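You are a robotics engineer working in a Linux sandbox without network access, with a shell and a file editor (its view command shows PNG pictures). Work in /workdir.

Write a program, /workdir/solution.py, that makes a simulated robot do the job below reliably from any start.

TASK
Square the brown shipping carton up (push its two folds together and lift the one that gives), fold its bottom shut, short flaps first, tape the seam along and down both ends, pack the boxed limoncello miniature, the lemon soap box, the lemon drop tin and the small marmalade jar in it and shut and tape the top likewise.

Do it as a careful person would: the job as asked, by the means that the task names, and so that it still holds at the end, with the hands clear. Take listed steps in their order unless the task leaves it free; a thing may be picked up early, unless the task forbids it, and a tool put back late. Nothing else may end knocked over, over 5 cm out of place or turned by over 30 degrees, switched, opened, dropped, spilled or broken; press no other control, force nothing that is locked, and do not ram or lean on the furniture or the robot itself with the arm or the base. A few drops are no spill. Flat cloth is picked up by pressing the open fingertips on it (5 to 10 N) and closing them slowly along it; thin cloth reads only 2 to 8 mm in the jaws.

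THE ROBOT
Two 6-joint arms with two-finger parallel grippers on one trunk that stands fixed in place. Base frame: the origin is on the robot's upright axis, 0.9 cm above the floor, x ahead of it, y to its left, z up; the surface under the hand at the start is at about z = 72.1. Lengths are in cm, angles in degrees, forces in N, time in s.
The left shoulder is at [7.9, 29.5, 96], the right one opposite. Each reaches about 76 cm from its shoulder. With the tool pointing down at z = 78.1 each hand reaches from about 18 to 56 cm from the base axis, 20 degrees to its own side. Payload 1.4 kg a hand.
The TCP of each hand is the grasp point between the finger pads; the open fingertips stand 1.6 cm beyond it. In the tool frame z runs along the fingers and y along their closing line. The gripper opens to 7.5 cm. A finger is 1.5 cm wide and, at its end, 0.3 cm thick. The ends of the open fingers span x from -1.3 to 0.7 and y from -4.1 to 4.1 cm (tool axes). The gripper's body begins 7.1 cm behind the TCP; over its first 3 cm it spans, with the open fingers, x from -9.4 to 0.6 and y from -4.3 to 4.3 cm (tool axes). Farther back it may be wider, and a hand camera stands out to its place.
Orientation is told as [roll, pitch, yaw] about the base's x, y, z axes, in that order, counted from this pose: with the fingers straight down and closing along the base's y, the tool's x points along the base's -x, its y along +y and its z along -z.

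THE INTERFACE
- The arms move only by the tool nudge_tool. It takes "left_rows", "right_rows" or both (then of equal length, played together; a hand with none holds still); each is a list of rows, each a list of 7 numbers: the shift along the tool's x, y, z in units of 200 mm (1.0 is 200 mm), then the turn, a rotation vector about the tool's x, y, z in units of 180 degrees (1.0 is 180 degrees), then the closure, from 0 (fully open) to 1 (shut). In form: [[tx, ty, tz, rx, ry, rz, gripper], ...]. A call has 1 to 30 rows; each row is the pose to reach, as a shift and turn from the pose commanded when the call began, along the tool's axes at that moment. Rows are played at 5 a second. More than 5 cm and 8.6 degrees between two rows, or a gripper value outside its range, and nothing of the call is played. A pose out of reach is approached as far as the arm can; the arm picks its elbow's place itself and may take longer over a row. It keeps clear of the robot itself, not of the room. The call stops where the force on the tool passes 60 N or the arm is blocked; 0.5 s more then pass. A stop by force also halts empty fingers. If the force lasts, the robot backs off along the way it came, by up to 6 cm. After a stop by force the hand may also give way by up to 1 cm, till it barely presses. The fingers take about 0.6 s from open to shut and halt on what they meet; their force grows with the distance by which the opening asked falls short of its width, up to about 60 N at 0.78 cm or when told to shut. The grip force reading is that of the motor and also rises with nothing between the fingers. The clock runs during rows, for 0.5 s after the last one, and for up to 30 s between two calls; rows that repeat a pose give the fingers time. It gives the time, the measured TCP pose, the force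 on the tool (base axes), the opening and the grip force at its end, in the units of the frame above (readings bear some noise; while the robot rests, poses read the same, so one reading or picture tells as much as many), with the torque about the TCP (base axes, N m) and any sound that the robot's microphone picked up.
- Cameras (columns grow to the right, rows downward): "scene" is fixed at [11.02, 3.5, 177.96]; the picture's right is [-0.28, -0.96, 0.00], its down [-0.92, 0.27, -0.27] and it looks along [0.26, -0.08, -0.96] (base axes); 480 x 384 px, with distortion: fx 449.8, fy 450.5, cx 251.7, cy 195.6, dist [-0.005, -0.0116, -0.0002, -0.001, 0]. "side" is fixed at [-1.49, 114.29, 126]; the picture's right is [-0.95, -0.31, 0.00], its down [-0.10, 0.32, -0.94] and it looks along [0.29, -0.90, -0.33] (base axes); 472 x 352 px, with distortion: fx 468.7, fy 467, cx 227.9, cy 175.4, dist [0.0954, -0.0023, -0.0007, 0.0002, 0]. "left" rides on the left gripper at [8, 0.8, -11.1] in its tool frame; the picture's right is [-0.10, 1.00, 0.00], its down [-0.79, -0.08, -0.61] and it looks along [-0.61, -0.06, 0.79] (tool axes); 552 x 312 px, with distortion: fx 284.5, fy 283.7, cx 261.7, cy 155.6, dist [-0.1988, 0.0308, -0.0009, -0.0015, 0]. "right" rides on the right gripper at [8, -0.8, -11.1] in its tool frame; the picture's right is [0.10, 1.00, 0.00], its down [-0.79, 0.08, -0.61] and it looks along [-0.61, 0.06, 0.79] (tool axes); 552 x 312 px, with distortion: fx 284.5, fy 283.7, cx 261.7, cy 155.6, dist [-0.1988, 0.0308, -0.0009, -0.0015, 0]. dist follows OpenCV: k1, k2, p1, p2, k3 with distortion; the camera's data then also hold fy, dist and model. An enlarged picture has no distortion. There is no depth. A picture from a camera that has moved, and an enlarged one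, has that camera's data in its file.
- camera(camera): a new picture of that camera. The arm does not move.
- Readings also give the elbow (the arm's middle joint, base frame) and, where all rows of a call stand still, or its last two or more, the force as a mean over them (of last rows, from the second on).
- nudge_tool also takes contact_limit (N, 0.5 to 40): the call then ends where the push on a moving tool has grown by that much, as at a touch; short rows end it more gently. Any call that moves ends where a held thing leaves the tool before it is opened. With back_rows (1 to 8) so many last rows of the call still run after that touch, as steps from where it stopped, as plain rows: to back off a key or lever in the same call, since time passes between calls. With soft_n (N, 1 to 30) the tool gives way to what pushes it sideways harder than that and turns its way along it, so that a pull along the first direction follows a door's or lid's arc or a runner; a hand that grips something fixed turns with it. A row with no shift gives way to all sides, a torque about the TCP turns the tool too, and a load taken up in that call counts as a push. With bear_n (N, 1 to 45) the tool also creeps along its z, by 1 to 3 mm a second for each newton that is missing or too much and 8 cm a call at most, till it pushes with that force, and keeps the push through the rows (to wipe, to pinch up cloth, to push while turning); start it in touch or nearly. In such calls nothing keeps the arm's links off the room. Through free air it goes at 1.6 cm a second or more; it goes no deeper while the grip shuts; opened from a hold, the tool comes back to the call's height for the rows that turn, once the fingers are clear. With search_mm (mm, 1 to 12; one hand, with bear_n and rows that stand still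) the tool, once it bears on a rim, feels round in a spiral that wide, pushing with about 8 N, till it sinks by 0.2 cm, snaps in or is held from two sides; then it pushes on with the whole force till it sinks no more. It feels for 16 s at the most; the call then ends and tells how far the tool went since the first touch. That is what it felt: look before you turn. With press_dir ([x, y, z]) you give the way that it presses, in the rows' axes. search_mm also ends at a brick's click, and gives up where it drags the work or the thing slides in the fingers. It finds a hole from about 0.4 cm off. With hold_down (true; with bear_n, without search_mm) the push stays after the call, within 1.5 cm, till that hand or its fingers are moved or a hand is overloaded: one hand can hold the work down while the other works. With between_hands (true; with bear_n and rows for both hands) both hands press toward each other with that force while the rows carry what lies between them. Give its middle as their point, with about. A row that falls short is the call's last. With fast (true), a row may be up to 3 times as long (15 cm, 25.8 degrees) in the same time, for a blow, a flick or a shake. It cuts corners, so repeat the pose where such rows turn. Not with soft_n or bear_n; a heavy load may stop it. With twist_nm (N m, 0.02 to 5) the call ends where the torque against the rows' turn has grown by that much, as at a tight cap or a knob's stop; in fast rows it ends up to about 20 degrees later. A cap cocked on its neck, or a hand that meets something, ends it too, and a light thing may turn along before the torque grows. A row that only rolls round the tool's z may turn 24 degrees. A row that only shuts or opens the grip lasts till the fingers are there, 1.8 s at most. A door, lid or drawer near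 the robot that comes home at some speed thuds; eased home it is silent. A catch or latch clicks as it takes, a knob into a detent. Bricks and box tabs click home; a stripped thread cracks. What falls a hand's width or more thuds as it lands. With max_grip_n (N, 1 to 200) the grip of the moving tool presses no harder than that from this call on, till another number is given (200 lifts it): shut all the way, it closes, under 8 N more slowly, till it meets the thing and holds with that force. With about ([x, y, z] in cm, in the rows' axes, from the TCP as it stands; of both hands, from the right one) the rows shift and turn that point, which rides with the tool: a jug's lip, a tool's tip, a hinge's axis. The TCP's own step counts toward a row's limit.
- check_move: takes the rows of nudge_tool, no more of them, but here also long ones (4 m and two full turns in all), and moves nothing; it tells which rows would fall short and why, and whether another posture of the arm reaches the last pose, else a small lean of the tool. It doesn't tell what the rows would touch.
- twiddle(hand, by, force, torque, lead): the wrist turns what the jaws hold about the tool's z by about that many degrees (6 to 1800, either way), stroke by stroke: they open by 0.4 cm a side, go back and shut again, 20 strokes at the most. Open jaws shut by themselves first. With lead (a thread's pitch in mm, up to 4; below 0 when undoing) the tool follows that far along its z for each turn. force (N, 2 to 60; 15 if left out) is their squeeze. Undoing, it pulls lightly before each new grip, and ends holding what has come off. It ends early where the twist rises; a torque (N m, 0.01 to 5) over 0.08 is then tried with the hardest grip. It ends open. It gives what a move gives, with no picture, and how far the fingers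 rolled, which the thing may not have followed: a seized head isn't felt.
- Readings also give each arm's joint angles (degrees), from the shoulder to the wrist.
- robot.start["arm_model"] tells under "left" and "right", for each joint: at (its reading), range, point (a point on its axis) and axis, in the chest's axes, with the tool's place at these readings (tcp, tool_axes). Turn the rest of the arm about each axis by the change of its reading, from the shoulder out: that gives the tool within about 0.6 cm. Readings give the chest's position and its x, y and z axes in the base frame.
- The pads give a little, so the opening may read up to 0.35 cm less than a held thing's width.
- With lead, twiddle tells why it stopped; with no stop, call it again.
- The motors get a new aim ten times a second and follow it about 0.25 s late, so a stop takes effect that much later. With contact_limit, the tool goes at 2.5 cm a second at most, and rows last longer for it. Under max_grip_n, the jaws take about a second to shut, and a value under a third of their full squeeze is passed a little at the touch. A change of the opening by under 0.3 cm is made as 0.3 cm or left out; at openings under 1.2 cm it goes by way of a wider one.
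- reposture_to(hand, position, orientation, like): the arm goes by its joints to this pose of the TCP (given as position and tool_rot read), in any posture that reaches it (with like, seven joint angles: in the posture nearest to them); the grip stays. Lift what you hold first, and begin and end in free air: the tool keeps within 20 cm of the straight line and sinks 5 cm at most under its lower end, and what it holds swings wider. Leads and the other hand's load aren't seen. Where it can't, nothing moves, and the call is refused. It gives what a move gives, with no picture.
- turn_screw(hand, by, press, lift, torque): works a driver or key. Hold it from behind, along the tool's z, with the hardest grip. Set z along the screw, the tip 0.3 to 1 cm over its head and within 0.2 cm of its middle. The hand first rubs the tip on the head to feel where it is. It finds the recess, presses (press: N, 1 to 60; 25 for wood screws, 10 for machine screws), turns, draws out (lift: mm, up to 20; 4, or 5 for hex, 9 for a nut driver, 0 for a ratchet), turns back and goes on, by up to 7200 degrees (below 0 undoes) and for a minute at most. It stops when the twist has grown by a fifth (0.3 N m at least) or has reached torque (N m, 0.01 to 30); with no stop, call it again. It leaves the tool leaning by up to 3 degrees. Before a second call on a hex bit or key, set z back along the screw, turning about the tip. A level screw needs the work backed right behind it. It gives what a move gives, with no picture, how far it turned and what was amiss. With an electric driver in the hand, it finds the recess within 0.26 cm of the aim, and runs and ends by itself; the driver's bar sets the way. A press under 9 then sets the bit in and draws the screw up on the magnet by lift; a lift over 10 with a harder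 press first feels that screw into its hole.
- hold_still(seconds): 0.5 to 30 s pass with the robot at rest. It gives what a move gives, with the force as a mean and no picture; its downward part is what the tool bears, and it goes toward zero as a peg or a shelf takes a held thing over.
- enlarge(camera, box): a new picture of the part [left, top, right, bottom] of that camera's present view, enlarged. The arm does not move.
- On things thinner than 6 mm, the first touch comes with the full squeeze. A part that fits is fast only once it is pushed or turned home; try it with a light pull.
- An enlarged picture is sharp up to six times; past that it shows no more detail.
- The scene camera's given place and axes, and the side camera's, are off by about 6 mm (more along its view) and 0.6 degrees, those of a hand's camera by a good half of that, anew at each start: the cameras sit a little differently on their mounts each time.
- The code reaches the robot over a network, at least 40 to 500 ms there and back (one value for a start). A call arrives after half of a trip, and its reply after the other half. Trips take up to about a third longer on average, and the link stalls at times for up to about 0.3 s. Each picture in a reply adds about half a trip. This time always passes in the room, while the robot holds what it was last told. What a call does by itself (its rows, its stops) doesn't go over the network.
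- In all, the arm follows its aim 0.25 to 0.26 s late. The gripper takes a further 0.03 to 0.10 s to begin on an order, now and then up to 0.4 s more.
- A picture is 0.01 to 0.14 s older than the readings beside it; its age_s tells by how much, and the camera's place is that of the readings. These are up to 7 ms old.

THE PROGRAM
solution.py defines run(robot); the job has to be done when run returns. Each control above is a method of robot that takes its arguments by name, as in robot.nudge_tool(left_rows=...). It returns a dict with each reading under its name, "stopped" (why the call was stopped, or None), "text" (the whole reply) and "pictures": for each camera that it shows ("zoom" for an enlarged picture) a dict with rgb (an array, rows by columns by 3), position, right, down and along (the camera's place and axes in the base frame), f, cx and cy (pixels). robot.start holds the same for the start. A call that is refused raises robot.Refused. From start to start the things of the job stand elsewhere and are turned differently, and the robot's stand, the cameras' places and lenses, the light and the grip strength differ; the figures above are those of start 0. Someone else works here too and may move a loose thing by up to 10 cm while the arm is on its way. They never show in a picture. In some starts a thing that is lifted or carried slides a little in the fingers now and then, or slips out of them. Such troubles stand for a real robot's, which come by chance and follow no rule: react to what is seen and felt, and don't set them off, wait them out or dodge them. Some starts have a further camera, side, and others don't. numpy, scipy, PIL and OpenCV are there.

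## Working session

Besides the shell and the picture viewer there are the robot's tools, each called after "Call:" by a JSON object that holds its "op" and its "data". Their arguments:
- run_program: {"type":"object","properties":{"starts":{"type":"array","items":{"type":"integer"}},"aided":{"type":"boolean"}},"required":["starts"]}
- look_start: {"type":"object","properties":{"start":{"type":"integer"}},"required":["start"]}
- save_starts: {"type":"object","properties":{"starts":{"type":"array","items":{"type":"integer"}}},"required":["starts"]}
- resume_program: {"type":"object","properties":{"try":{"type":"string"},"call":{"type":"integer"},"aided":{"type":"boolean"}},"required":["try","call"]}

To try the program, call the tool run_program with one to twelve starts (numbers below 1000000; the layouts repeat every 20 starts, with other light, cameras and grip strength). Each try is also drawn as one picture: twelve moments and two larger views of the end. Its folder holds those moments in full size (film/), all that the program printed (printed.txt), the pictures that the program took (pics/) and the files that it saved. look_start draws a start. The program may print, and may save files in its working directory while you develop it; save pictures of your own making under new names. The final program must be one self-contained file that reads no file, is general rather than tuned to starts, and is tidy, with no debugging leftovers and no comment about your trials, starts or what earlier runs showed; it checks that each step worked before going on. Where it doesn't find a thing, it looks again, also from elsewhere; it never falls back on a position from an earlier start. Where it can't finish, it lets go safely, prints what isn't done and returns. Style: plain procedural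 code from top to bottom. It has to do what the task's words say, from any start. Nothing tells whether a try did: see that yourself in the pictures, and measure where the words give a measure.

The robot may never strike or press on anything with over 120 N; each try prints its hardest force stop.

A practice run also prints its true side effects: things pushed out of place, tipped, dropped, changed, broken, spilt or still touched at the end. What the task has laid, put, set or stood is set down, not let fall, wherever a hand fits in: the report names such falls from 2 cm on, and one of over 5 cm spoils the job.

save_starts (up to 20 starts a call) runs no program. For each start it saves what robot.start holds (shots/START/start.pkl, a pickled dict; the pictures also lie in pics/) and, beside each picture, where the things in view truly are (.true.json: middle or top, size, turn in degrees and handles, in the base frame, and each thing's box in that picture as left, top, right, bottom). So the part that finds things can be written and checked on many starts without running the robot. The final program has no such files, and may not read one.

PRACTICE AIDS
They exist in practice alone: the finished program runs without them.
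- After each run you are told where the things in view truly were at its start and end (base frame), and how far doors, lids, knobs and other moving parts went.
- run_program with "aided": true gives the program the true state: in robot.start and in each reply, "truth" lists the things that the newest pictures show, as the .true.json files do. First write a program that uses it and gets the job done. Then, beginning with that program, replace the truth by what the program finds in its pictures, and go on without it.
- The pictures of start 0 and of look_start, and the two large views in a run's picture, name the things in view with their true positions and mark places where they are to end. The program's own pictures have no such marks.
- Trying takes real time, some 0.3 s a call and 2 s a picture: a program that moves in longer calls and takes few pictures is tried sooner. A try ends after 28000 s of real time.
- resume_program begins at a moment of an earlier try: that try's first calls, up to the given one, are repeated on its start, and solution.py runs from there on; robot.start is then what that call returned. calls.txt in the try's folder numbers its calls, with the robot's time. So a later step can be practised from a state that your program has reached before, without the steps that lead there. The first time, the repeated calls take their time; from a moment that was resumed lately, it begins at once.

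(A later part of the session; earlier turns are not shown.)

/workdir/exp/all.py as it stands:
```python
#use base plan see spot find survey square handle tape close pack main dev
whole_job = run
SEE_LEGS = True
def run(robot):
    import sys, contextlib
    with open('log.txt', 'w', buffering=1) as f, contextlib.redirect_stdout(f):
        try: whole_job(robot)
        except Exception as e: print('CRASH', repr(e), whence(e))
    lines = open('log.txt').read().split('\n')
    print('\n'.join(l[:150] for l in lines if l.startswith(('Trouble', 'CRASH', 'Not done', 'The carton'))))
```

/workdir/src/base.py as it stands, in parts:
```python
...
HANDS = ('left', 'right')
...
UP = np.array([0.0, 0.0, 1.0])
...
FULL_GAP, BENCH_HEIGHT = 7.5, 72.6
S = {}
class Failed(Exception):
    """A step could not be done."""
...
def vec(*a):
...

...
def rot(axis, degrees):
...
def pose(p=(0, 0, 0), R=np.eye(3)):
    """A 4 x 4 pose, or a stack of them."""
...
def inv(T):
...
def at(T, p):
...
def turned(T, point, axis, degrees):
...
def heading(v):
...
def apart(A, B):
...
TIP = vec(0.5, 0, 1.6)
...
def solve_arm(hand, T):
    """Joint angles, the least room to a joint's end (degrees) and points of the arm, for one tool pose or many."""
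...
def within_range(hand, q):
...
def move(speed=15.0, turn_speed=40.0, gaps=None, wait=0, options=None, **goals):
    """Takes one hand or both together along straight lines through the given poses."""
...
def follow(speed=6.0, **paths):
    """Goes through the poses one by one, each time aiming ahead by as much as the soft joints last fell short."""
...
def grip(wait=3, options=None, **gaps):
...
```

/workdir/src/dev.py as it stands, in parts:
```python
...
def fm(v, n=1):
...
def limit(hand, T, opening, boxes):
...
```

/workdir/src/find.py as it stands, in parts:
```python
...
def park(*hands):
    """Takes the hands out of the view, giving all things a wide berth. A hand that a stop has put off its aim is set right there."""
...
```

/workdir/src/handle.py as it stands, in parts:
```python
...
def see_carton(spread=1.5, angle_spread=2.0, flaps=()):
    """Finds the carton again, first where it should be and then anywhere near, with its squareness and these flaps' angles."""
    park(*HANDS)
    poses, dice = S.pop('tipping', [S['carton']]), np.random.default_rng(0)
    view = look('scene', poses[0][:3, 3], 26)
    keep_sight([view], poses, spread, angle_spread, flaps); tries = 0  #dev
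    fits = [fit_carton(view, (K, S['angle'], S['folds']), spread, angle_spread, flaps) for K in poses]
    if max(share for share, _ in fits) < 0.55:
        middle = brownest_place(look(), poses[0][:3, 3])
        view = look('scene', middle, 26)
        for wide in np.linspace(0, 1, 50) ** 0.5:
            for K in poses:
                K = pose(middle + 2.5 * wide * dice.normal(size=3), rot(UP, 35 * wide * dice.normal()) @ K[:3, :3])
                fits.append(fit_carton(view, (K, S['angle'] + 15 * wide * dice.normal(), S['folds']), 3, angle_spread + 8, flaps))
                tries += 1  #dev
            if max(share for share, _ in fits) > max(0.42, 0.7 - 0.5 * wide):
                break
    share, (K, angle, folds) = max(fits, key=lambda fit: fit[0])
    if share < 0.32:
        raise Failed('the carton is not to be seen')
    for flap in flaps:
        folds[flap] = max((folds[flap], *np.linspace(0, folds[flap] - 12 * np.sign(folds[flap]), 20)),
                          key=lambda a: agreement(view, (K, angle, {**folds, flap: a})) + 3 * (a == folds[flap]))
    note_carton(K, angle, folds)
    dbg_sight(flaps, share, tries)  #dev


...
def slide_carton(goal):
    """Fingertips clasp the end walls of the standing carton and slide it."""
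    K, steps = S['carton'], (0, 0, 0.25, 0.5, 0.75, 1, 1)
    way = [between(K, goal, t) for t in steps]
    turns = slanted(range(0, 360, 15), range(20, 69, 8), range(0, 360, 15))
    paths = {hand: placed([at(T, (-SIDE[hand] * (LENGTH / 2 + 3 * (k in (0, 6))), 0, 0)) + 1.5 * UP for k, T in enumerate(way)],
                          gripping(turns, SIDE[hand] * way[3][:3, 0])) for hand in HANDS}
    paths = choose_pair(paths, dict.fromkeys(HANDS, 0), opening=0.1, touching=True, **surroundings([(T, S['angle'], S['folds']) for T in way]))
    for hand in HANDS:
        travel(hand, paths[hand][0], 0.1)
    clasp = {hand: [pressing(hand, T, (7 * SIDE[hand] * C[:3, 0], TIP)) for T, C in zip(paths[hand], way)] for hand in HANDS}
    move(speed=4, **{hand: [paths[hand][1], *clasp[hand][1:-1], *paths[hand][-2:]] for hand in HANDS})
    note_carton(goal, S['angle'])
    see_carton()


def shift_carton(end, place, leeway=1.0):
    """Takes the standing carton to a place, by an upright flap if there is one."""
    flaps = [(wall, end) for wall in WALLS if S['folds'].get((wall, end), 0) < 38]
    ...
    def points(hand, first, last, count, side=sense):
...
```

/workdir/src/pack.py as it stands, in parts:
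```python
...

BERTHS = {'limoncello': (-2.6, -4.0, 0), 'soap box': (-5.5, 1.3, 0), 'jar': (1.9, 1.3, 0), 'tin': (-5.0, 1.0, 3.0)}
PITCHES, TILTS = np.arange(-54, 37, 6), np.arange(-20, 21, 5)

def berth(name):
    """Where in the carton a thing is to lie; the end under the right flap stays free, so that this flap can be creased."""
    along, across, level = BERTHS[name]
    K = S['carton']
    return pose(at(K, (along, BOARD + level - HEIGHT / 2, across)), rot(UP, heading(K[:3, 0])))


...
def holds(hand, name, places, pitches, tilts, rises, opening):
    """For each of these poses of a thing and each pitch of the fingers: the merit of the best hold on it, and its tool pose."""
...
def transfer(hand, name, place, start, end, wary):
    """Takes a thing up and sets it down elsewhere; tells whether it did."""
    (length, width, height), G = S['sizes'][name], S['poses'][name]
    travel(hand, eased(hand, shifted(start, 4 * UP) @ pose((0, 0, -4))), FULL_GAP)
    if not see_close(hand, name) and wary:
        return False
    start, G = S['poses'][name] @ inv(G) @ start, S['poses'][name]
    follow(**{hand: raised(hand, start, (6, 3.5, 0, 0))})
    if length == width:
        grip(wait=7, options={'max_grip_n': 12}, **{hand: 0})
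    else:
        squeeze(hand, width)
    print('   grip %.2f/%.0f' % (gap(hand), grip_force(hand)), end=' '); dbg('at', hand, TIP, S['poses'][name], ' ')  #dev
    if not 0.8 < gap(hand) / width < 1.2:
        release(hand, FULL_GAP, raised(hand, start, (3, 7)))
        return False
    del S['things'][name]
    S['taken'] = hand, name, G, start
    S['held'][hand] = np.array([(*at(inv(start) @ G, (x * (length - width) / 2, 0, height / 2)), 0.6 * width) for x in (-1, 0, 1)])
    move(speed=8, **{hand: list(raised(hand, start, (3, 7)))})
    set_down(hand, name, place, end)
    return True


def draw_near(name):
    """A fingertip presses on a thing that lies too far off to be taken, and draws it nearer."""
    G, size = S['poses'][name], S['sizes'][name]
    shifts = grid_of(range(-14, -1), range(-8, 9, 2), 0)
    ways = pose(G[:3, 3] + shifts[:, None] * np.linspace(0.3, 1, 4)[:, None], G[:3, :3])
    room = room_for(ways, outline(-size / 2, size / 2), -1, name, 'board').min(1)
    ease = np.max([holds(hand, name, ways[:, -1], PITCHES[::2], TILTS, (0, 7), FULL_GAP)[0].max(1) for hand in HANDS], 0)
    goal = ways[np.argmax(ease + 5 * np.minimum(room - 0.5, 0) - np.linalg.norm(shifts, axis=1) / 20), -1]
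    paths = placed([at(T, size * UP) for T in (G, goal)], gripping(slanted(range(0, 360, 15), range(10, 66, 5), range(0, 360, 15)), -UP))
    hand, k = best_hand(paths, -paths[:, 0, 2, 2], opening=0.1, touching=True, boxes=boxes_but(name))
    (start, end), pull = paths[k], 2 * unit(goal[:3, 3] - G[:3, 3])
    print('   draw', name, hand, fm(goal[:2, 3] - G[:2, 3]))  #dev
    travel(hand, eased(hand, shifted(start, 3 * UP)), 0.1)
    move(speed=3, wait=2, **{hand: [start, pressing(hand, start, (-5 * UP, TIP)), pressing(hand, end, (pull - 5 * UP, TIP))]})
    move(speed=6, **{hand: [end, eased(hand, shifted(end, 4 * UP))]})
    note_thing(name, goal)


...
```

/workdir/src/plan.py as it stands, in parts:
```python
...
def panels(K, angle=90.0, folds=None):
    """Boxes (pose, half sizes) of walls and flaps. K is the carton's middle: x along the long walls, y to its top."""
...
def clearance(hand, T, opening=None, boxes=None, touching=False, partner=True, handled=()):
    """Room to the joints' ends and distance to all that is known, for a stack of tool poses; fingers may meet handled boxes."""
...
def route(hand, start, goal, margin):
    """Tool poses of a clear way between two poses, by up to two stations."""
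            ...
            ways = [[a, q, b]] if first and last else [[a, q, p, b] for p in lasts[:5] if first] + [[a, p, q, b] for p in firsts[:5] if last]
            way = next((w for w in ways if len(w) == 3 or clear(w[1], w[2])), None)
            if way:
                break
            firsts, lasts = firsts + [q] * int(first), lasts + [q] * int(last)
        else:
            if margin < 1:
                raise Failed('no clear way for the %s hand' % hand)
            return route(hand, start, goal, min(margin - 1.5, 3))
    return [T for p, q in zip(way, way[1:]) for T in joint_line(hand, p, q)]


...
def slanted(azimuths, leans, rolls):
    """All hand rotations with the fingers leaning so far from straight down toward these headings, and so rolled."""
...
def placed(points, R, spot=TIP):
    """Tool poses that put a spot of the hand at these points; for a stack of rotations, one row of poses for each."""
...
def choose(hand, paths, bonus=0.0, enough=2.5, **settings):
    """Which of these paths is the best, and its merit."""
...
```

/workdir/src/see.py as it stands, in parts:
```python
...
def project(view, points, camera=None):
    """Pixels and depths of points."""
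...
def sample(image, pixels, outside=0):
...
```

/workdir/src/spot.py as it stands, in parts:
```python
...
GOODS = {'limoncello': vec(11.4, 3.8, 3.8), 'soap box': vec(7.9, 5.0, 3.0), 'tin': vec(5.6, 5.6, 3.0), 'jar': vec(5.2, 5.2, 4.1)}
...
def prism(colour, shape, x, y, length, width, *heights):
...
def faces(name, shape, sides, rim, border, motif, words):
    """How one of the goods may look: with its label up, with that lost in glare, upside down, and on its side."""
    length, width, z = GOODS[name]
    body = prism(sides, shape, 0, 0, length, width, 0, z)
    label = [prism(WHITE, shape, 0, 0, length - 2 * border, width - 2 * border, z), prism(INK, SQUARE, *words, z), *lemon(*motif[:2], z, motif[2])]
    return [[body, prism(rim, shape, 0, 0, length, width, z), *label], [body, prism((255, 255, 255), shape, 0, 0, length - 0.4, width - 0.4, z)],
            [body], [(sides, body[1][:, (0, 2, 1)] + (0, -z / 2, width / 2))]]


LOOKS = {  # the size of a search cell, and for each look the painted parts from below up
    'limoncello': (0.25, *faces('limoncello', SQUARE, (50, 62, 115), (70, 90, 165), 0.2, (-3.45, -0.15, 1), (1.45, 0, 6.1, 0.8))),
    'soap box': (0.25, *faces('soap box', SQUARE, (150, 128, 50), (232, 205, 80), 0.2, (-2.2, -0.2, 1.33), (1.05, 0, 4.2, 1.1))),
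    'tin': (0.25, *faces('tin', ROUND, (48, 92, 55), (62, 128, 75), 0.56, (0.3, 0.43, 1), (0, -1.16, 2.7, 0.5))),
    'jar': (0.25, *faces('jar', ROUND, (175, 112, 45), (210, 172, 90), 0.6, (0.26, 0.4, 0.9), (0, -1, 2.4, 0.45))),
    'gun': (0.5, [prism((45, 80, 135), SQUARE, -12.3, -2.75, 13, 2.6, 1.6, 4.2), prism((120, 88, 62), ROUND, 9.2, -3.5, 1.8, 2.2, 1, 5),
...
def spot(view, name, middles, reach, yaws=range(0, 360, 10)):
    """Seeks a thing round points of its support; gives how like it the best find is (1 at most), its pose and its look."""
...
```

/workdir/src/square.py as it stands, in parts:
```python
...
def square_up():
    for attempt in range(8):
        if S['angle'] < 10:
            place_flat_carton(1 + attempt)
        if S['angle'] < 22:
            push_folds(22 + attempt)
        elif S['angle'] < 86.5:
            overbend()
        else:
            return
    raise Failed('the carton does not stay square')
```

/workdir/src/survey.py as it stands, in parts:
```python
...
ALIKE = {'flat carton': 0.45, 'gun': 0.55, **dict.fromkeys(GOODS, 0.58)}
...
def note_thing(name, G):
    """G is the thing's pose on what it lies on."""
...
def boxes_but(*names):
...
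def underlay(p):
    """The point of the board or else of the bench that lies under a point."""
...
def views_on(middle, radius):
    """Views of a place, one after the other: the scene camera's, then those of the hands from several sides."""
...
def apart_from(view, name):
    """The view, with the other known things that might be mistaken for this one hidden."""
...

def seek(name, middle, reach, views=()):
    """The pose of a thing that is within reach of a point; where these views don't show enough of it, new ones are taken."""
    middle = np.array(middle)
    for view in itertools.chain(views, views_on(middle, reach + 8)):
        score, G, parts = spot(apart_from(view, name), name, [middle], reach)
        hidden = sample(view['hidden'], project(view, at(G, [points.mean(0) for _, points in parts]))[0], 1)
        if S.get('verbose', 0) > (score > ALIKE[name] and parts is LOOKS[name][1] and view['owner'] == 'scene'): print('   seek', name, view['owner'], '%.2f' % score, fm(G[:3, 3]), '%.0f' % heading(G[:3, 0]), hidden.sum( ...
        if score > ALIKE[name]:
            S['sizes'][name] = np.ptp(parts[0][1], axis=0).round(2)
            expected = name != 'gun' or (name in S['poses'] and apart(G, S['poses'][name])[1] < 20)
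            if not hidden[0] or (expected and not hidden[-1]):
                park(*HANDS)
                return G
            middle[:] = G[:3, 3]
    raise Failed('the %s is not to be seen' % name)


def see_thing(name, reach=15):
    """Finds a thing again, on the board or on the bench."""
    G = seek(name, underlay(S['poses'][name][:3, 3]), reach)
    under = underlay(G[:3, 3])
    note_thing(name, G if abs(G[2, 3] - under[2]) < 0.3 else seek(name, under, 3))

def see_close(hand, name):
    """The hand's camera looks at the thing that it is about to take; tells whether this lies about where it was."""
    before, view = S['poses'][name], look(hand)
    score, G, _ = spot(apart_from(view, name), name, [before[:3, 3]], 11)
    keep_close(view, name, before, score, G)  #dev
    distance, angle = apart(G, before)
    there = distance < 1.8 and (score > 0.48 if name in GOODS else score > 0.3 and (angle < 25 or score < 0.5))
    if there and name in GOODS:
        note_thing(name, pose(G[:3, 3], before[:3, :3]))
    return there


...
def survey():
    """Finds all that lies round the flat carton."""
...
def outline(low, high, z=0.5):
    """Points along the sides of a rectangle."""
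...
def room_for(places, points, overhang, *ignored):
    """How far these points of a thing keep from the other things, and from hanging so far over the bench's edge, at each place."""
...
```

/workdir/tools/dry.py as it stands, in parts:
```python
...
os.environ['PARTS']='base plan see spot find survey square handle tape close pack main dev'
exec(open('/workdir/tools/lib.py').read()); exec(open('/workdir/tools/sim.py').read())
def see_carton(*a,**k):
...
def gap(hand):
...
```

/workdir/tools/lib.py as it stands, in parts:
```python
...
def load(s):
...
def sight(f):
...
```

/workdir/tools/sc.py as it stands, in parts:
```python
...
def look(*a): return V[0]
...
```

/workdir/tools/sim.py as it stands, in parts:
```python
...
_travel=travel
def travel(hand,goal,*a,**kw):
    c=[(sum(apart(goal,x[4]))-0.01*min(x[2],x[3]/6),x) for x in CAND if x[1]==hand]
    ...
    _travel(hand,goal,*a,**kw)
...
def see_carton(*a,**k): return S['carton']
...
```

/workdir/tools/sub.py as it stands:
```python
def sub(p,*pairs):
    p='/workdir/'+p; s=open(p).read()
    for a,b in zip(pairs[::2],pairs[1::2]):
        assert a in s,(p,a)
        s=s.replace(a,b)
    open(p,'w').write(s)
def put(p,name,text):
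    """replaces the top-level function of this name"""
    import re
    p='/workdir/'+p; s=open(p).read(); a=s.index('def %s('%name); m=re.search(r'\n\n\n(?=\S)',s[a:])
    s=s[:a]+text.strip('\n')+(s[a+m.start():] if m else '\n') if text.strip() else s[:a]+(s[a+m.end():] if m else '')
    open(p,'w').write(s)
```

```bash
cd /workdir && grep -n "def park" -A12 src/find.py; ls runs/095_start7/*.pkl | tr '\n' ' '; cat > /tmp/t.py <<'E'
exec(open('/workdir/tools/lib.py').read())
sight(sorted(glob.glob('/workdir/runs/095_start7/sight_*'))[1])
L={n:(r,a) for n,r,a in pickle.load(open('/workdir/runs/095_start7/log.pkl','rb'))}
S['reading']=L[263][0]; S['aim']=dict(L[263][1]); S['gap']=dict(left=7.5,right=0.1)
for T in [S['aim']['left']]+route('left',S['aim']['left'],L[264][1]['left'],6)[:12]:
    print(fm(at(inv(S['carton'])@T,TIP)),limit('left',T,7.5,panels(S['carton'],S['angle'])))
print([(n,L[n][0].get('heard'),L[n][0]['clock']) for n in range(260,266)])
E
python3 /tmp/t.py; python3 tools/mont.py /tmp/a.png 2 1 runs/095_start7/film/10_571s.png runs/095_start7/film/11_594s.png
```

```text
89:def park(*hands):
90-    """Takes the hands out of the view, giving all things a wide berth. A hand that a stop has put off its aim is set right there."""
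91-    for hand in hands:
92-        T = tool_pose(hand, vec(-25, -25, 85, 70, 90, 0))
93-        if apart(T, S['aim'][hand])[0] > 3:
94-            travel(hand, T, margin=6)
95-            if (apart(T, measured(hand)) > vec(1.1, 4)).any():
96-                print('   bearings', hand, fm(apart(T, measured(hand))))  #dev
97-                take_bearings(hand)
98-
99-
100-def calibrate():
101-    """Looks at the flat carton from many postures, to learn where the hands and cameras truly are."""
runs/095_start7/ck_1.pkl runs/095_start7/log.pkl runs/095_start7/sight_0256.pkl runs/095_start7/sight_0266.pkl runs/095_start7/sight_0276.pkl (-0.7 -14.6 -4.7) backB:-10=4.0 frontB:-31=4.5 leftB:-8=8.0
(-2.3 -15.2 -3.0) backB:-12=3.4 frontB:-31=5.4 leftB:-24=6.7
(-4.0 -16.0 -1.5) backB:-18=3.4 leftB:-32=5.4 frontB:-31=6.8
(-3.5 -17.0 -2.6) backB:-12=3.7 leftB:-24=5.9 frontB:-32=7.3
(-3.2 -18.2 -3.4) backB:-10=4.0 frontB:-32=6.5 leftB:-24=6.5
(-2.8 -19.6 -3.9) backB:-2=4.1 frontB:-32=6.3 leftB:-16=7.1
(-2.5 -21.2 -4.2) backB:-2=4.3 frontB:-32=6.8 leftB:-8=7.8
(-2.2 -22.9 -4.1) backB:-2=4.6 frontB:-32=8.0 leftB:-6=8.6
(-1.9 -24.8 -3.6) backB:-2=5.0 leftB:-4=9.3 frontB:-32=9.6
(-3.6 -22.8 -1.8) backB:-2=3.5 leftB:-4=6.6 frontB:-32=9.1
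(-5.5 -21.0 0.2) backB:-10=2.9 leftB:-12=4.5 frontB:-32=9.4
(-7.6 -19.4 2.2) backB:-12=2.6 leftB:-18=3.1 back:-2=9.6
(-9.9 -18.2 4.3) backB:-22=3.4 leftB:-26=3.4 back:-12=9.8
[(260, None, 550.7), (261, None, 552.4), (262, None, 555.5), (263, None, 559.6), (264, None, 567.4), (265, None, 570.7)]
```

View /tmp/a.png

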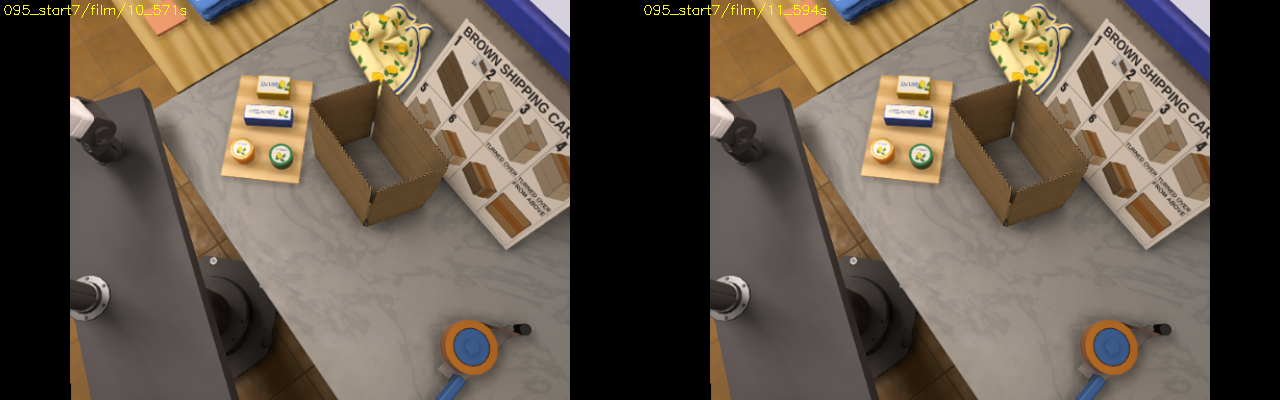

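```bash
cd /workdir && grep "seek limon" runs/095_start2/log.txt | tail -7; grep -n "def look" -A26 src/see.py | head -60; sed -n '/CHECKPOINT 2/,$p' runs/095_start0/log.txt | grep -v "take \|close \|pack_thing" | cut -c1-150
```

```text
   seek limoncello scene 0.51 (50.0 0.1 72.1) 56 0.0 1
   seek limoncello left 0.44 (51.0 0.7 72.1) 56 0.0 1
   seek limoncello left 0.52 (55.0 -0.5 72.1) -170 4.9101562 9
   seek limoncello left 0.43 (50.6 -3.4 72.1) -10 0.0 9
   seek limoncello right 0.47 (50.2 0.7 72.1) 56 0.0 1
   seek limoncello right 0.52 (49.3 -6.2 72.1) -140 3.03125 9
   seek limoncello right 0.53 (50.5 0.1 72.1) 56 0.0 1
65:def look(camera='scene', middle=None, radius=26.0):
66-    """A new view; of the scene camera, enlarged round a point if one is given."""
67-    if middle is None:
68-        return view_of(S['robot'].camera(camera=camera)['pictures'][camera], camera)
69-    whole = S['whole'] = S.get('whole') or look()
70-    pixel, depth = project(whole, middle)
71-    size = vec(*whole['rgb'].shape[1::-1])
72-    half = size * min(0.5, whole['focal'][0] * radius / depth / size.min())
73-    pixel = np.clip(pixel, half, size - half)
74-    box = [int(v) for v in np.r_[pixel - half, pixel + half]]
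75-    return view_of(S['robot'].enlarge(camera='scene', box=box)['pictures']['zoom'], 'scene')
76-
77-
78-MAP_CELL = 0.5
79-MAP = np.stack(np.meshgrid(np.arange(-5, 105, MAP_CELL), np.arange(-105, 65, MAP_CELL), 0.0, indexing='ij'), -1)[:, :, 0]
80-
81-
82-def from_above(view, image, height, outside=0):
83-    """An image of the view laid on the map, as if all that it shows lay at this height."""
84-    return sample(image, project(view, MAP + UP * height)[0], outside)
85-
86-
87-def sum_over(image, kernel):
88-    return cv2.filter2D(np.asarray(image, np.float32), -1, kernel, borderType=cv2.BORDER_CONSTANT)
89-
90-
91-# ---------------------------------------------------------------- fitting boxes to pictures
CHECKPOINT 2 call 133 clock 343.7
[147] carry r 0.1 3-8 to (46 -11 -111): (43 -10 -110) a86  sh0.67 | a86 
[165] carry l 1.5 0-9 to (44 -14 -45): (44 -14 -44) a85  sh0.62 | a85 
[174] bend: (44 -14 -45) a85 (27 2) sh0.68 | a86 lb=28 rb=-0
[183] bend: (44 -14 -44) a86 (27 31) sh0.63 | a86 lb=28 rb=28
   check every row is in reach
[221] pair (2 4 5) 17/17: (43 -13 -43) a87 (64 67) sh0.65 | a87 lb=65 rb=64
[228] crease r 2.1/2.1: (42 -12 -45) a87  sh0.61 | a88 lb=82 rb=64
   [231] stopped in row 5 (right hand): the held thing left the tool; the commanded pose is now the measured one
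[238] crease r 2.1/2.1: (43 -13 -42) a88  sh0.55 WIDE6 | a88 lb=82 rb=95
[272] back (8 9) 16/16: (44 -12 -45) a89 (46 -1) sh0.71 | a89 bb=-1 fb=46
[311] front (0 13) 16/16: (43 -14 -46) a87 (1 45) sh0.49 WIDE10 | a87 bb=1 fb=45 ft=5
[350] front (5 11) 16/16: (43 -16 -49) a87 (46 45) sh0.63 | a88 bb=45 fb=45 ft=6
CHECKPOINT 3 call 351 clock 628.6
   gun grip 2.2
   hold 2.9 share 0.84 aim 11.9 real 5.5 (50 34 81 26 83 -8)
   hold 2.7 share 0.96 aim 6.9 real 5.3 (31 44 74 28 37 -20)
   [401] heard: snap
   tape 4 9 3 True 26
[414] tape_end: (43 -16 -48) a87  sh0.50 WIDE9 | a87 ft=5
   seam (1.0 1.0 1.0 0.9 0.9 0.9 0.9 0.8 0.8)
CHECKPOINT 4 call 422 clock 779.4
[436] lay_carton: (45 -15 -48) a86  sh0.67 | a88 ft=5
[453] carry r 1.2 2-8 to (43 -15 -33): (42 -16 -33) a87  sh0.49 WIDE20 | a87 ft=4
[475] pair (2 5 6) 13/13: (42 -15 -32) a87 (-28 -25) sh0.56 | a88 ft=4 lt=-28 rt=-26
[495] carry r 2.3 0-9 to (43 -28 -80): (44 -28 -79) a88  sh0.54 WIDE7 | a88 ft=4
   grip 3.81/5 at l (-0.55 -0.02 0.73)(-0 -1 -1) gap 3.81 at l (0.37 0.00 0.91)(0 0 2)
   grip 3.82/5 at r (0.34 -0.04 0.78)(2 1 1) gap 3.82 at r (0.22 0.20 1.05)(-1 -0 0)
   true limoncello (47.1 -24.7 72.4) in carton (-2.6 -4.8 -4.0) tilt 3 age 0
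   grip 5.05/6 at r (1.19 0.22 0.86)(1 2 2) gap 5.05 at r (-0.98 0.05 1.12)(-0 0 0)
   true soap box (41.2 -22.5 72.7) in carton (-5.8 -4.5 1.5) tilt 0 age 0
   grip 5.00/12 at l (-0.22 -0.18 1.06)(2 -0 1) gap 5.00 at l (-0.20 0.02 1.38)(1 -1 -1)
   grip 5.01/12 at r (0.24 -0.32 1.05)(0 1 2) gap 5.01 at r (-0.33 -0.06 1.21)(0 -0 -0)
   true jar (42.8 -29.1 72.4) in carton (1.0 -4.8 1.1) tilt 0 age 0
   grip 5.56/10 at l (-0.26 0.55 0.40)(1 1 1) gap 5.56 at l (0.09 0.44 0.57)(-0 1 1)
   grip 5.53/10 at r (-0.55 0.31 0.74)(-0 -0 3) gap 5.53 at r (-0.63 0.00 0.55)(0 -0 2)
   true tin (41.8 -23.0 75.8) in carton (-5.1 -1.4 1.0) tilt 0 age 0
CHECKPOINT 5 call 723 clock 1243.4
[743] carry r 2.3 0-9 to (42 -18 -83): (42 -18 -82) a88  sh0.54 WIDE7 | a87 
[752] bend: (44 -17 -80) a88 (28 -24) sh0.56 | a87 lt=28 rt=-26
[763] bend: (44 -17 -80) a88 (28 31) sh0.53 WIDE7 | a87 lt=28 rt=29
[801] pair (3 5 8) 15/15: (44 -17 -79) a89 (63 61) sh0.48 WIDE11 | a88 lt=86 rt=60
   [804] stopped in row 6 (right hand): the held thing left the tool; the commanded pose is now the measured one
[811] crease r 2.1/2.1: (44 -18 -79) a88  sh0.47 WIDE12 | a88 lt=86
[836] bend: (44 -18 -78) a90 (24) sh0.61 WIDE3 | a88 ft=23
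[854] carry r 2.4 0-9 to (44 -15 -46): (44 -15 -44) a90  sh0.58 | a89 
[890] front (8 9) 16/16: (45 -14 -44) a89 (47 24) sh0.71 | a88 bt=47 ft=23
[922] back (5 8) 14/14: (45 -14 -43) a88 (46 47) sh0.73 | a88 bt=46 ft=45 lt=88
CHECKPOINT 6 call 923 clock 1508.0
   gun move [ 0.  0. 20.] room 17.1
   gun move [ 0.  0. 20.] room 17.1
   gun move [ 0.  0. 30.] room 16.6
   gun grip 2.18
   hold 3.0 share 0.72 aim 14.1 real 6.6 (50 38 99 -7 95 5)
   hold 2.9 share 1.00 aim 9.0 real 5.8 (28 58 63 35 42 1)
   [1001] heard: snap
   tape 5 9 2 True 26
[1012] tape_end: (44 -14 -43) a88  sh0.59 | a88 
   seam (0.9 0.9 0.9 0.9 0.9 0.9 0.8 0.8 0.8)
CHECKPOINT 7 call 1020 clock 1733.2
CHECKPOINT 8 call 1038 clock 1764.9
The carton is packed, and taped at both ends.
```

```bash
cd /workdir && python3 - <<'E'
import sys; sys.path.insert(0,'tools')
from sub import *
sub('src/plan.py','def travel(hand','''def way_out(hand, margin):
    """Tool poses that lead a hand off the nearest things by the steepest way, till it is so far from them."""
    way, dice = [S['aim'][hand]], np.random.default_rng(0)
    while (now := clearance(hand, way[-1])[1]) < margin:
        steps = dice.normal(size=(300, 6))
        T = within_range(hand, solve_arm(hand, way[-1])[0] + steps / np.linalg.norm(steps, axis=1, keepdims=True) * vec(2, 2, 2.5, 3.5, 3.5, 4))
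        room, free = clearance(hand, T)
        k = np.argmax(free * (room > 3))
        if room[k] <= 3 or free[k] < now + 0.2:
            break
        way.append(T[k])
    return way


def travel(hand''',"min(margin - 1.5, 3))","margin - 1.5)")
sub('src/find.py',"            travel(hand, T, margin=6)\n","""            if clearance(hand, S['aim'][hand])[1] < 5:
                move(speed=22, **{hand: way_out(hand, 6)})
            travel(hand, T, margin=6)
""")
put('src/survey.py','seek','''
def seek(name, middle, reach, views=()):
    """The pose of a thing that is within reach of a point. New views are taken till one shows it well, or several agree on it."""
    middle, finds = np.array(middle), []
    for view in itertools.chain(views, views_on(middle, reach + 8)):
        score, G, parts = spot(apart_from(view, name), name, [middle], reach)
        hidden = sample(view['hidden'], project(view, at(G, [points.mean(0) for _, points in parts]))[0], 1)
        if S.get('verbose', 0) > (score > ALIKE[name] and parts is LOOKS[name][1] and view['owner'] == 'scene'): print('   seek', name, view['owner'], '%.2f' % score, fm(G[:3, 3]), '%.0f' % heading(G[:3, 0]), hidden.sum(), len(parts))  #dev
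        expected = name != 'gun' or (name in S['poses'] and apart(G, S['poses'][name])[1] < 20)
        if not hidden[0] or (expected and not hidden[-1]):
            finds.append((score, G, parts))
            agreeing = [find for find in finds if apart(find[1], G)[0] < 2]
            score, G, parts = max(agreeing, key=lambda find: find[0])
            if score > ALIKE[name] - 0.05 * min(len(agreeing) - 1, 3):
                S['sizes'][name] = np.ptp(parts[0][1], axis=0).round(2)
                park(*HANDS)
                return G
        elif score > ALIKE[name]:
            middle[:] = G[:3, 3]
    raise Failed('the %s is not to be seen' % name)
''')
sub('src/survey.py','def see_close(','''def glance_at(name):
    """Notes where a thing lies now, if the scene camera shows it."""
    middle = underlay(S['poses'][name][:3, 3])
    score, G, _ = spot(apart_from(look('scene', middle, 23), name), name, [middle], 15)
    if score > ALIKE[name]:
        note_thing(name, pose(underlay(G[:3, 3]), G[:3, :3]))


def see_close(''')
sub('src/spot.py',"""    return [[body, prism(rim, shape, 0, 0, length, width, z), *label], [body, prism((255, 255, 255), shape, 0, 0, length - 0.4, width - 0.4, z)],
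            [body], [(sides, body[1][:, (0, 2, 1)] + (0, -z / 2, width / 2))]]""",
"""    fallen = [(colour, points[:, (0, 2, 1)] + (0, -z / 2, width / 2)) for colour, points in (body, prism(rim, shape, 0, 0, length, width, z - 1, z))]
    return [[body, prism(rim, shape, 0, 0, length, width, z), *label], [body, prism((255, 255, 255), shape, 0, 0, length - 0.4, width - 0.4, z)],
            [body], fallen]""")
sub('src/handle.py',"""        for wide in np.linspace(0, 1, 50) ** 0.5:
            for K in poses:
""","""        axis = poses[0][:3, 0] * np.sign(np.cross(UP, middle - poses[0][:3, 3]) @ poses[0][:3, 0])
        for wide in np.linspace(0, 1, 50) ** 0.5:
            for K in poses + [turned(poses[0], middle, axis, 90)] * int(wide > 0.6):
""")
sub('src/square.py',"elif S['angle'] < 86.5:","elif S['angle'] < 86.5 and S['carton'][2, 2] > 0.9:")
put('src/pack.py','draw_near','''
def shoves(name):
    """For each way to push a thing low on its side: the thing's poses, and the places of the fingertip."""
    G, size = S['poses'][name], S['sizes'][name]
    for turn in range(0, 360, 30 if size[0] == size[1] else 90):
        F, (depth, span) = G @ pose(R=rot(UP, turn)), size[:2] if turn % 180 == 0 else size[1::-1]
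        for offset, distance in itertools.product([0.01] + [span / 2 - 1.4, 1.4 - span / 2] * int(span > 7), (2.5, 4, 6)):
            pivot = -size[:2] @ size[:2] / 14.5 / offset
            way = [turned(F, at(F, (0, pivot, 0)), UP, math.degrees(t * distance / (pivot - offset))) for t in (0, 0, 0, 0.5, 1, 1)]
            yield np.array(way) @ inv(F) @ G, [at(T, (-depth / 2 - off, offset, z)) for T, off, z in zip(way, (1.4, 1.4, 0.3, 0.3, 0.3, 1), (6, 1, 1, 1, 1, 6))]


def shove(name):
    """A fingertip pushes or turns a thing that can't be taken as it lies."""
    size, (ways, points) = S['sizes'][name], map(np.array, zip(*shoves(name)))
    ease = np.max([holds(hand, name, ways[:, -1], PITCHES[::2], TILTS, (0, 7), FULL_GAP)[0].max(1) for hand in HANDS], 0)
    ease += np.minimum(room_for(ways[:, -1], outline(-size / 2, size / 2), -1, name, 'board') - 0.5, 0)
    turns, plans = slanted(range(0, 360, 15), range(8, 66, 8), range(0, 360, 30)), []
    for i, hand in itertools.product(np.argsort(-ease)[:8], HANDS):
        paths = placed(points[i], turns)
        k, merit = choose(hand, paths, ease[i], 1, opening=0.1, touching=True, partner=False, boxes=boxes_but(name) + [(ways[i] @ pose(size * UP / 2), size / 2)])
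        plans.append((merit, hand, paths[k], ways[i, -1]))
    _, hand, path, goal = max(plans, key=lambda plan: plan[0])
    print('   shove', name, hand, '%.1f' % _, fm(goal[:2, 3] - ways[0, 0, :2, 3]), '%.0f' % apart(goal, ways[0, 0])[1])  #dev
    travel(hand, path[0], 0.1)
    follow(4, **{hand: path[1:]})
    note_thing(name, goal)
''')
sub('src/pack.py',"draw_near(name)","shove(name)","    if length == width:\n        grip(wait=7","    if name in STURDY:\n        grip(wait=7",
"if not 0.8 < gap(hand) / width < 1.2:","if not 0.75 < gap(hand) / width < 1.2 + 0.3 * (name in STURDY):",
"PITCHES, TILTS = ","STURDY = ('jar', 'tin')\nPITCHES, TILTS = ",
"        see_carton()\n        see_thing(name)\n","        see_carton()\n        for neighbour in (good for good in GOODS if good in S['poses'] and good != name):\n            glance_at(neighbour)\n        see_thing(name)\n")
open('tools/sim.py','a').write("glance_at=nothing\n")
E
P=1 V=1 python3 tools/dry.py 2 | grep -v "hold\|carry" | cut -c1-170
```

```text
   squaring place (44 -28 -116) 6.0 room 2.7; now (35 -30 -95) -6.1
(39 -22 -54) 5.4/25 (39 -22 -54) 5.4/25    gun move [ 0.  0. 10.] room 19.6
   gun grip 2.2
   tape 36 9 18 True 26
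   limoncello right take -2.6 put -2.1 pitch -18
   limoncello left take -403.1 put 2.1 pitch 12
   limoncello right take -1.2 put 1.0 pitch -30
   shove limoncello right 2.3 (0.8 -0.3) 22
   limoncello right take 0.7 put -0.0 pitch -12
lim.r(1.7 0.9 p-12 t-15)    grip 3.80/5 gap 0.00    true limoncello (58.3 -7.5 73.1) in carton (-17.5 -4.5 -18.6) tilt 0 age 334
   soap box right take -1.7 put -1.8 pitch -30
   soap box left take -403.6 put 2.0 pitch 12
   soap box right take -0.2 put 0.5 pitch -36
soa.r(1.7 2.0 p-36 t-5)    grip 5.00/5 gap 0.00    soap box right take 1.9 put 0.6 pitch 18
soa.r(1.9 0.9 p18 t0)    grip 5.00/5 gap 0.00    true soap box (64.9 -11.9 73.1) in carton (-12.1 -4.5 -24.4) tilt 0 age 381
   jar right take 0.9 put 0.8 pitch -12
jar.r(1.8 0.9 p-12 t-15)    grip 5.20/5 gap 0.00    true jar (52.9 1.8 73.1) in carton (-27.6 -4.5 -14.9) tilt 0 age 401
   tin right take 1.9 put 1.2 pitch 6
tin.r(1.9 1.3 p6 t0)    grip 5.60/5 gap 0.00    true tin (47.7 -5.9 73.1) in carton (-20.9 -4.5 -8.5) tilt 0 age 421
(39 -21 -50) 1.1/17    gun grip 2.2
   tape 135 9 18 True 26
2 25s 666 lay_carton.r(0.1,7) 
```

```bash
cd /workdir && python3 - <<'E'
import sys; sys.path.insert(0,'tools')
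from sub import *
sub('src/pack.py',"'tin': (-5.0, 1.0, 3.0)}","'tin': (-5.0, 1.0)}","(-2.6, -4.0, 0), 'soap box': (-5.5, 1.3, 0), 'jar': (1.9, 1.3, 0)","(-2.6, -4.0), 'soap box': (-5.5, 1.3), 'jar': (1.9, 1.3)",
"""    along, across, level = BERTHS[name]
    K = S['carton']
""","""    K, (along, across) = S['carton'], BERTHS[name]
    level = S['sizes']['soap box'][2] if name == 'tin' else 0
""")
E
python3 tools/build.py exp/all.py 095_start2/ck_4 095_start9/ck_4 095_start7/ck_1
```

```text
095_start2/ck_4 call 391
095_start9/ck_4 call 518
095_start7/ck_1 call 89
```

Call:
{"op": "resume_program", "data": {"try": "095_start2", "call": 391, "aided": true}}

```text
start 2: the program ran to its end; ended at 2258 s after 883 calls; force stops 0; side effects: order mini broken; picture: runs/096_start2/film.png
truly, at the start (base frame, cm): brown shipping carton middle [34.8, -30.2, 72.5], turned -95.0 degrees; boxed limoncello miniature middle [58.3, -7.5, 75.1], turned 59.0 degrees; brown shipping carton inside top [30.3, -29.8, 80.2], turned -95.0 degrees; lemon soap box middle [64.9, -11.9, 74.7], turned 59.0 degrees; lemon drop tin middle [47.7, -5.9, 74.6], turned 56.0 degrees; small marmalade jar middle [52.9, 1.8, 75.1], turned 56.0 degrees; brown shipping carton back wall middle [33.5, -45.1, 73.4], turned to 178.0 degrees (shut 90.0, open 0.0); brown shipping carton back bottom flap middle [24.6, -44.3, 73.4], turned to 0.0 degrees (shut 90.0, open 0.0); brown shipping carton back top flap middle [42.3, -45.9, 73.4], turned to 0.0 degrees (shut 90.0, open 0.0); brown shipping carton left wall middle [35.1, -26.7, 73.2], turned to 2.0 degrees (shut 90.0, open 0.0); brown shipping carton front bottom flap middle [25.9, -29.4, 72.5], turned to 0.0 degrees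 (shut 90.0, open 0.0); brown shipping carton front top flap middle [43.6, -30.9, 72.5], turned to 0.0 degrees (shut 90.0, open 0.0); brown shipping carton left bottom flap middle [26.6, -25.9, 73.2], turned to 0.0 degrees (shut 90.0, open 0.0); brown shipping carton left top flap middle [43.5, -27.4, 73.2], turned to 0.0 degrees (shut 90.0, open 0.0); blue tape gun middle [34.9, -72.0, 75.3], turned -5.0 degrees; order board middle [56.8, -6.4, 72.7], turned 56.0 degrees
truly, at the end (base frame, cm): brown shipping carton middle [43.8, -17.0, 77.6], turned -51.0 degrees; boxed limoncello miniature middle [40.0, -17.2, 74.9], turned 135.0 degrees; brown shipping carton inside top [37.8, -21.7, 73.1], turned -51.0 degrees; lemon soap box middle [33.4, -18.6, 74.6], turned 127.0 degrees; lemon drop tin middle [33.8, -18.6, 77.6], turned -125.0 degrees; small marmalade jar middle [38.0, -23.6, 74.8], turned -110.0 degrees; brown shipping carton back top flap middle [34.9, -24.3, 82.7], turned to 90.2 degrees (shut 90.0, open 0.0); brown shipping carton right top flap middle [42.4, -27.6, 82.3], turned to 90.0 degrees (shut 90.0, open 0.0); brown shipping carton back wall middle [32.0, -26.7, 77.6], turned to 91.0 degrees (shut 90.0, open 0.0); brown shipping carton front top flap middle [40.8, -19.3, 82.6], turned to 90.3 degrees (shut 90.0, open 0.0); brown shipping carton left top flap middle [33.3, -16.1, 82.3], turned to 90.0 degrees (shut 90.0, open 0.0)
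truly, parts that move: brown shipping carton back wall turns from 90 (shut) to 0 (open) degrees: 178 at the start, 45 to 178 on the way, 91 at the end; brown shipping carton back bottom flap turns from 90 (shut) to 0 (open) degrees: 0 at the start, -2.8 to 90.3 on the way, 90 at the end; brown shipping carton back top flap turns from 90 (shut) to 0 (open) degrees: 0 at the start, -5.9 to 90.3 on the way, 90.2 at the end; brown shipping carton left wall turns from 90 (shut) to 0 (open) degrees: 2 at the start, 2 to 135 on the way, 89 at the end; brown shipping carton front bottom flap turns from 90 (shut) to 0 (open) degrees: 0 at the start, -2.6 to 90.3 on the way, 90 at the end; brown shipping carton front top flap turns from 90 (shut) to 0 (open) degrees: 0 at the start, -1.7 to 90.3 on the way, 90.3 at the end; brown shipping carton left bottom flap turns from 90 (shut) to 0 (open) degrees: 0 at the start, -0.2 to 153.7 on the way, 89.7 at the end; brown shipping carton left top flap turns from 90 (shut) to 0 (open) degrees: 0 at the start, -56.6 to 105 on the way, 90 at the end
[ WARN:0@2397.990] global loadsave.cpp:1063 imwrite_ Unsupported depth image for selected encoder is fallbacked to CV_8U.
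Trouble: the long top flaps do not stay folded
The carton is packed, and taped at both ends.
```

Call:
{"op": "resume_program", "data": {"try": "095_start9", "call": 518, "aided": true}}

```text
start 9: the program ran to its end; ended at 1874 s after 456 calls; force stops 0; side effects: order jar broken; spilled 51 ml or g; something was spilt; picture: runs/097_start9/film.png
truly, at the start (base frame, cm): boxed limoncello miniature middle [40.3, 16.9, 74.7], turned -107.0 degrees; brown shipping carton inside top [27.4, -15.9, 79.9], turned -11.0 degrees; lemon soap box middle [31.9, 20.0, 74.3], turned -107.0 degrees; lemon drop tin middle [52.3, 17.7, 74.4], turned -110.0 degrees; small marmalade jar middle [48.9, 8.5, 75.0], turned -110.0 degrees; terracotta tile middle [38.5, 60.7, 72.5], turned -95.0 degrees; brown shipping carton left wall middle [24.9, -10.9, 72.9], turned to 2.0 degrees (shut 90.0, open 0.0); brown shipping carton left top flap middle [26.5, -2.6, 72.9], turned to 0.0 degrees (shut 90.0, open 0.0); brown shipping carton left bottom flap middle [23.2, -19.2, 72.9], turned to 0.0 degrees (shut 90.0, open 0.0); brown shipping carton front top flap middle [30.0, -2.9, 72.2], turned to 0.0 degrees (shut 90.0, open 0.0); brown shipping carton front bottom flap middle [26.6, -20.3, 72.2], turned to 0.0 degrees (shut 90.0, open 0.0); brown shipping carton back wall middle [43.0, -14.5, 73.1], turned to 178.0 degrees (shut 90.0, open 0.0); brown shipping carton back top flap middle [44.7, -5.8, 73.1], turned to 0.0 degrees (shut 90.0, open 0.0); folded blue t-shirt middle [57.8, 58.2, 77.2], turned -95.0 degrees; brown shipping carton back bottom flap middle [41.3, -23.2, 73.1], turned to 0.0 degrees (shut 90.0, open 0.0); folded blue t-shirt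 middle [57.9, 57.7, 75.1], turned -93.0 degrees
truly, at the end (base frame, cm): brown shipping carton middle [47.6, -25.9, 77.3], turned -82.0 degrees; boxed limoncello miniature middle [44.4, -23.9, 74.6], turned 101.0 degrees; brown shipping carton inside top [40.0, -27.0, 72.8], turned -82.0 degrees; lemon soap box middle [38.0, -21.8, 74.2], turned 98.0 degrees; lemon drop tin middle [52.2, 17.7, 74.4], turned -110.0 degrees; small marmalade jar middle [-740.9, 2160.9, -6002.2], turned 33.0 degrees; brown shipping carton back top flap middle [32.5, -28.7, 86.2], turned to -0.3 degrees (shut 90.0, open 0.0); brown shipping carton right top flap middle [42.0, -39.9, 85.4], turned to -24.8 degrees (shut 90.0, open 0.0); brown shipping carton front top flap middle [47.6, -25.9, 86.2], turned to 0.6 degrees (shut 90.0, open 0.0); brown shipping carton back wall middle [32.5, -28.7, 77.3], turned to 92.6 degrees (shut 90.0, open 0.0); brown shipping carton left top flap middle [38.2, -14.5, 85.4], turned to -26.8 degrees (shut 90.0, open 0.0); brown shipping carton right wall middle [41.7, -38.3, 77.3], turned to 87.4 degrees (shut 90.0, open 0.0)
truly, parts that move: brown shipping carton left wall turns from 90 (shut) to 0 (open) degrees: 2 at the start, 2 to 135 on the way, 87.4 at the end; brown shipping carton left top flap turns from 90 (shut) to 0 (open) degrees: 0 at the start, -53.4 to 0.4 on the way, -26.8 at the end; brown shipping carton left bottom flap turns from 90 (shut) to 0 (open) degrees: 0 at the start, -0.7 to 155.8 on the way, 89.9 at the end; brown shipping carton front top flap turns from 90 (shut) to 0 (open) degrees: 0 at the start, -1.4 to 7.5 on the way, 0.6 at the end; brown shipping carton front bottom flap turns from 90 (shut) to 0 (open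) degrees: 0 at the start, -5.2 to 90.3 on the way, 90.2 at the end; brown shipping carton back wall turns from 90 (shut) to 0 (open) degrees: 178 at the start, 45 to 178 on the way, 92.6 at the end; brown shipping carton back top flap turns from 90 (shut) to 0 (open) degrees: 0 at the start, -2.2 to 6.8 on the way, -0.3 at the end; brown shipping carton back bottom flap turns from 90 (shut) to 0 (open) degrees: 0 at the start, -5.4 to 90.3 on the way, 90.2 at the end
Trouble: the jar is not to be seen
Trouble: the jar is not to be seen
Trouble: the jar is not to be seen
Trouble: the jar is not to be seen
Trouble: the jar is not to be seen
Not done: pack the goods, fold the top shut, tape the top, put the tape gun back
```

Call:
{"op": "resume_program", "data": {"try": "095_start7", "call": 89, "aided": true}}

```text
start 7: the program ran to its end; ended at 2368 s after 1243 calls; force stops 0; side effects: none; picture: runs/098_start7/film.png
truly, at the start (base frame, cm): brown shipping carton middle [44.1, -1.3, 73.7], turned -75.0 degrees; boxed limoncello miniature middle [42.2, 30.9, 76.2], turned 155.0 degrees; brown shipping carton inside top [39.8, -2.5, 81.4], turned -75.0 degrees; lemon soap box middle [46.1, 38.3, 75.8], turned 155.0 degrees; lemon drop tin middle [41.4, 19.6, 75.7], turned 152.0 degrees; small marmalade jar middle [33.2, 23.9, 76.3], turned 152.0 degrees; brown shipping carton left bottom flap middle [35.0, -0.1, 74.4], turned to 0.0 degrees (shut 90.0, open 0.0); order board middle [41.2, 29.1, 73.9], turned 152.0 degrees; brown shipping carton front bottom flap middle [35.5, -3.6, 73.7], turned to 0.0 degrees (shut 90.0, open 0.0); brown shipping carton left wall middle [43.2, 2.0, 74.4], turned to 2.0 degrees (shut 90.0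, open 0.0); brown shipping carton back bottom flap middle [39.4, -18.1, 74.6], turned to 0.0 degrees (shut 90.0, open 0.0); brown shipping carton left top flap middle [51.4, 4.2, 74.4], turned to 0.0 degrees (shut 90.0, open 0.0); brown shipping carton back wall middle [48.0, -15.8, 74.6], turned to 178.0 degrees (shut 90.0, open 0.0); brown shipping carton front top flap middle [52.7, 1.0, 73.7], turned to 0.0 degrees (shut 90.0, open 0.0); brown shipping carton back top flap middle [56.6, -13.5, 74.6], turned to 0.0 degrees (shut 90.0, open 0.0)
truly, at the end (base frame, cm): brown shipping carton middle [52.8, -6.9, 78.8], turned -43.0 degrees; boxed limoncello miniature middle [49.5, -7.3, 76.2], turned 138.0 degrees; brown shipping carton inside top [47.6, -12.5, 74.3], turned -43.0 degrees; lemon soap box middle [42.9, -10.1, 75.8], turned 136.0 degrees; lemon drop tin middle [43.5, -10.4, 78.7], turned -149.0 degrees; small marmalade jar middle [48.4, -14.5, 76.1], turned -27.0 degrees
truly, parts that move: brown shipping carton left bottom flap turns from 90 (shut) to 0 (open) degrees: 0 at the start, -0.9 to 155.1 on the way, 89.7 at the end; brown shipping carton front bottom flap turns from 90 (shut) to 0 (open) degrees: 0 at the start, -4.5 to 90.3 on the way, 90 at the end; brown shipping carton left wall turns from 90 (shut) to 0 (open) degrees: 2 at the start, 2 to 135 on the way, 87.7 at the end; brown shipping carton back bottom flap turns from 90 (shut) to 0 (open) degrees: 0 at the start, -4.2 to 90.3 on the way, 90 at the end; brown shipping carton left top flap turns from 90 (shut) to 0 (open) degrees: 0 at the start, -47.1 to 107 on the way, 90 at the end; brown shipping carton back wall turns from 90 (shut) to 0 (open) degrees: 178 at the start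, 45 to 178 on the way, 92.3 at the end; brown shipping carton front top flap turns from 90 (shut) to 0 (open) degrees: 0 at the start, -1.7 to 90.3 on the way, 90.3 at the end; brown shipping carton back top flap turns from 90 (shut) to 0 (open) degrees: 0 at the start, -2.2 to 90.3 on the way, 90.2 at the end
[ WARN:0@1313.575] global loadsave.cpp:1063 imwrite_ Unsupported depth image for selected encoder is fallbacked to CV_8U.
The carton is packed, and taped at both ends.
```

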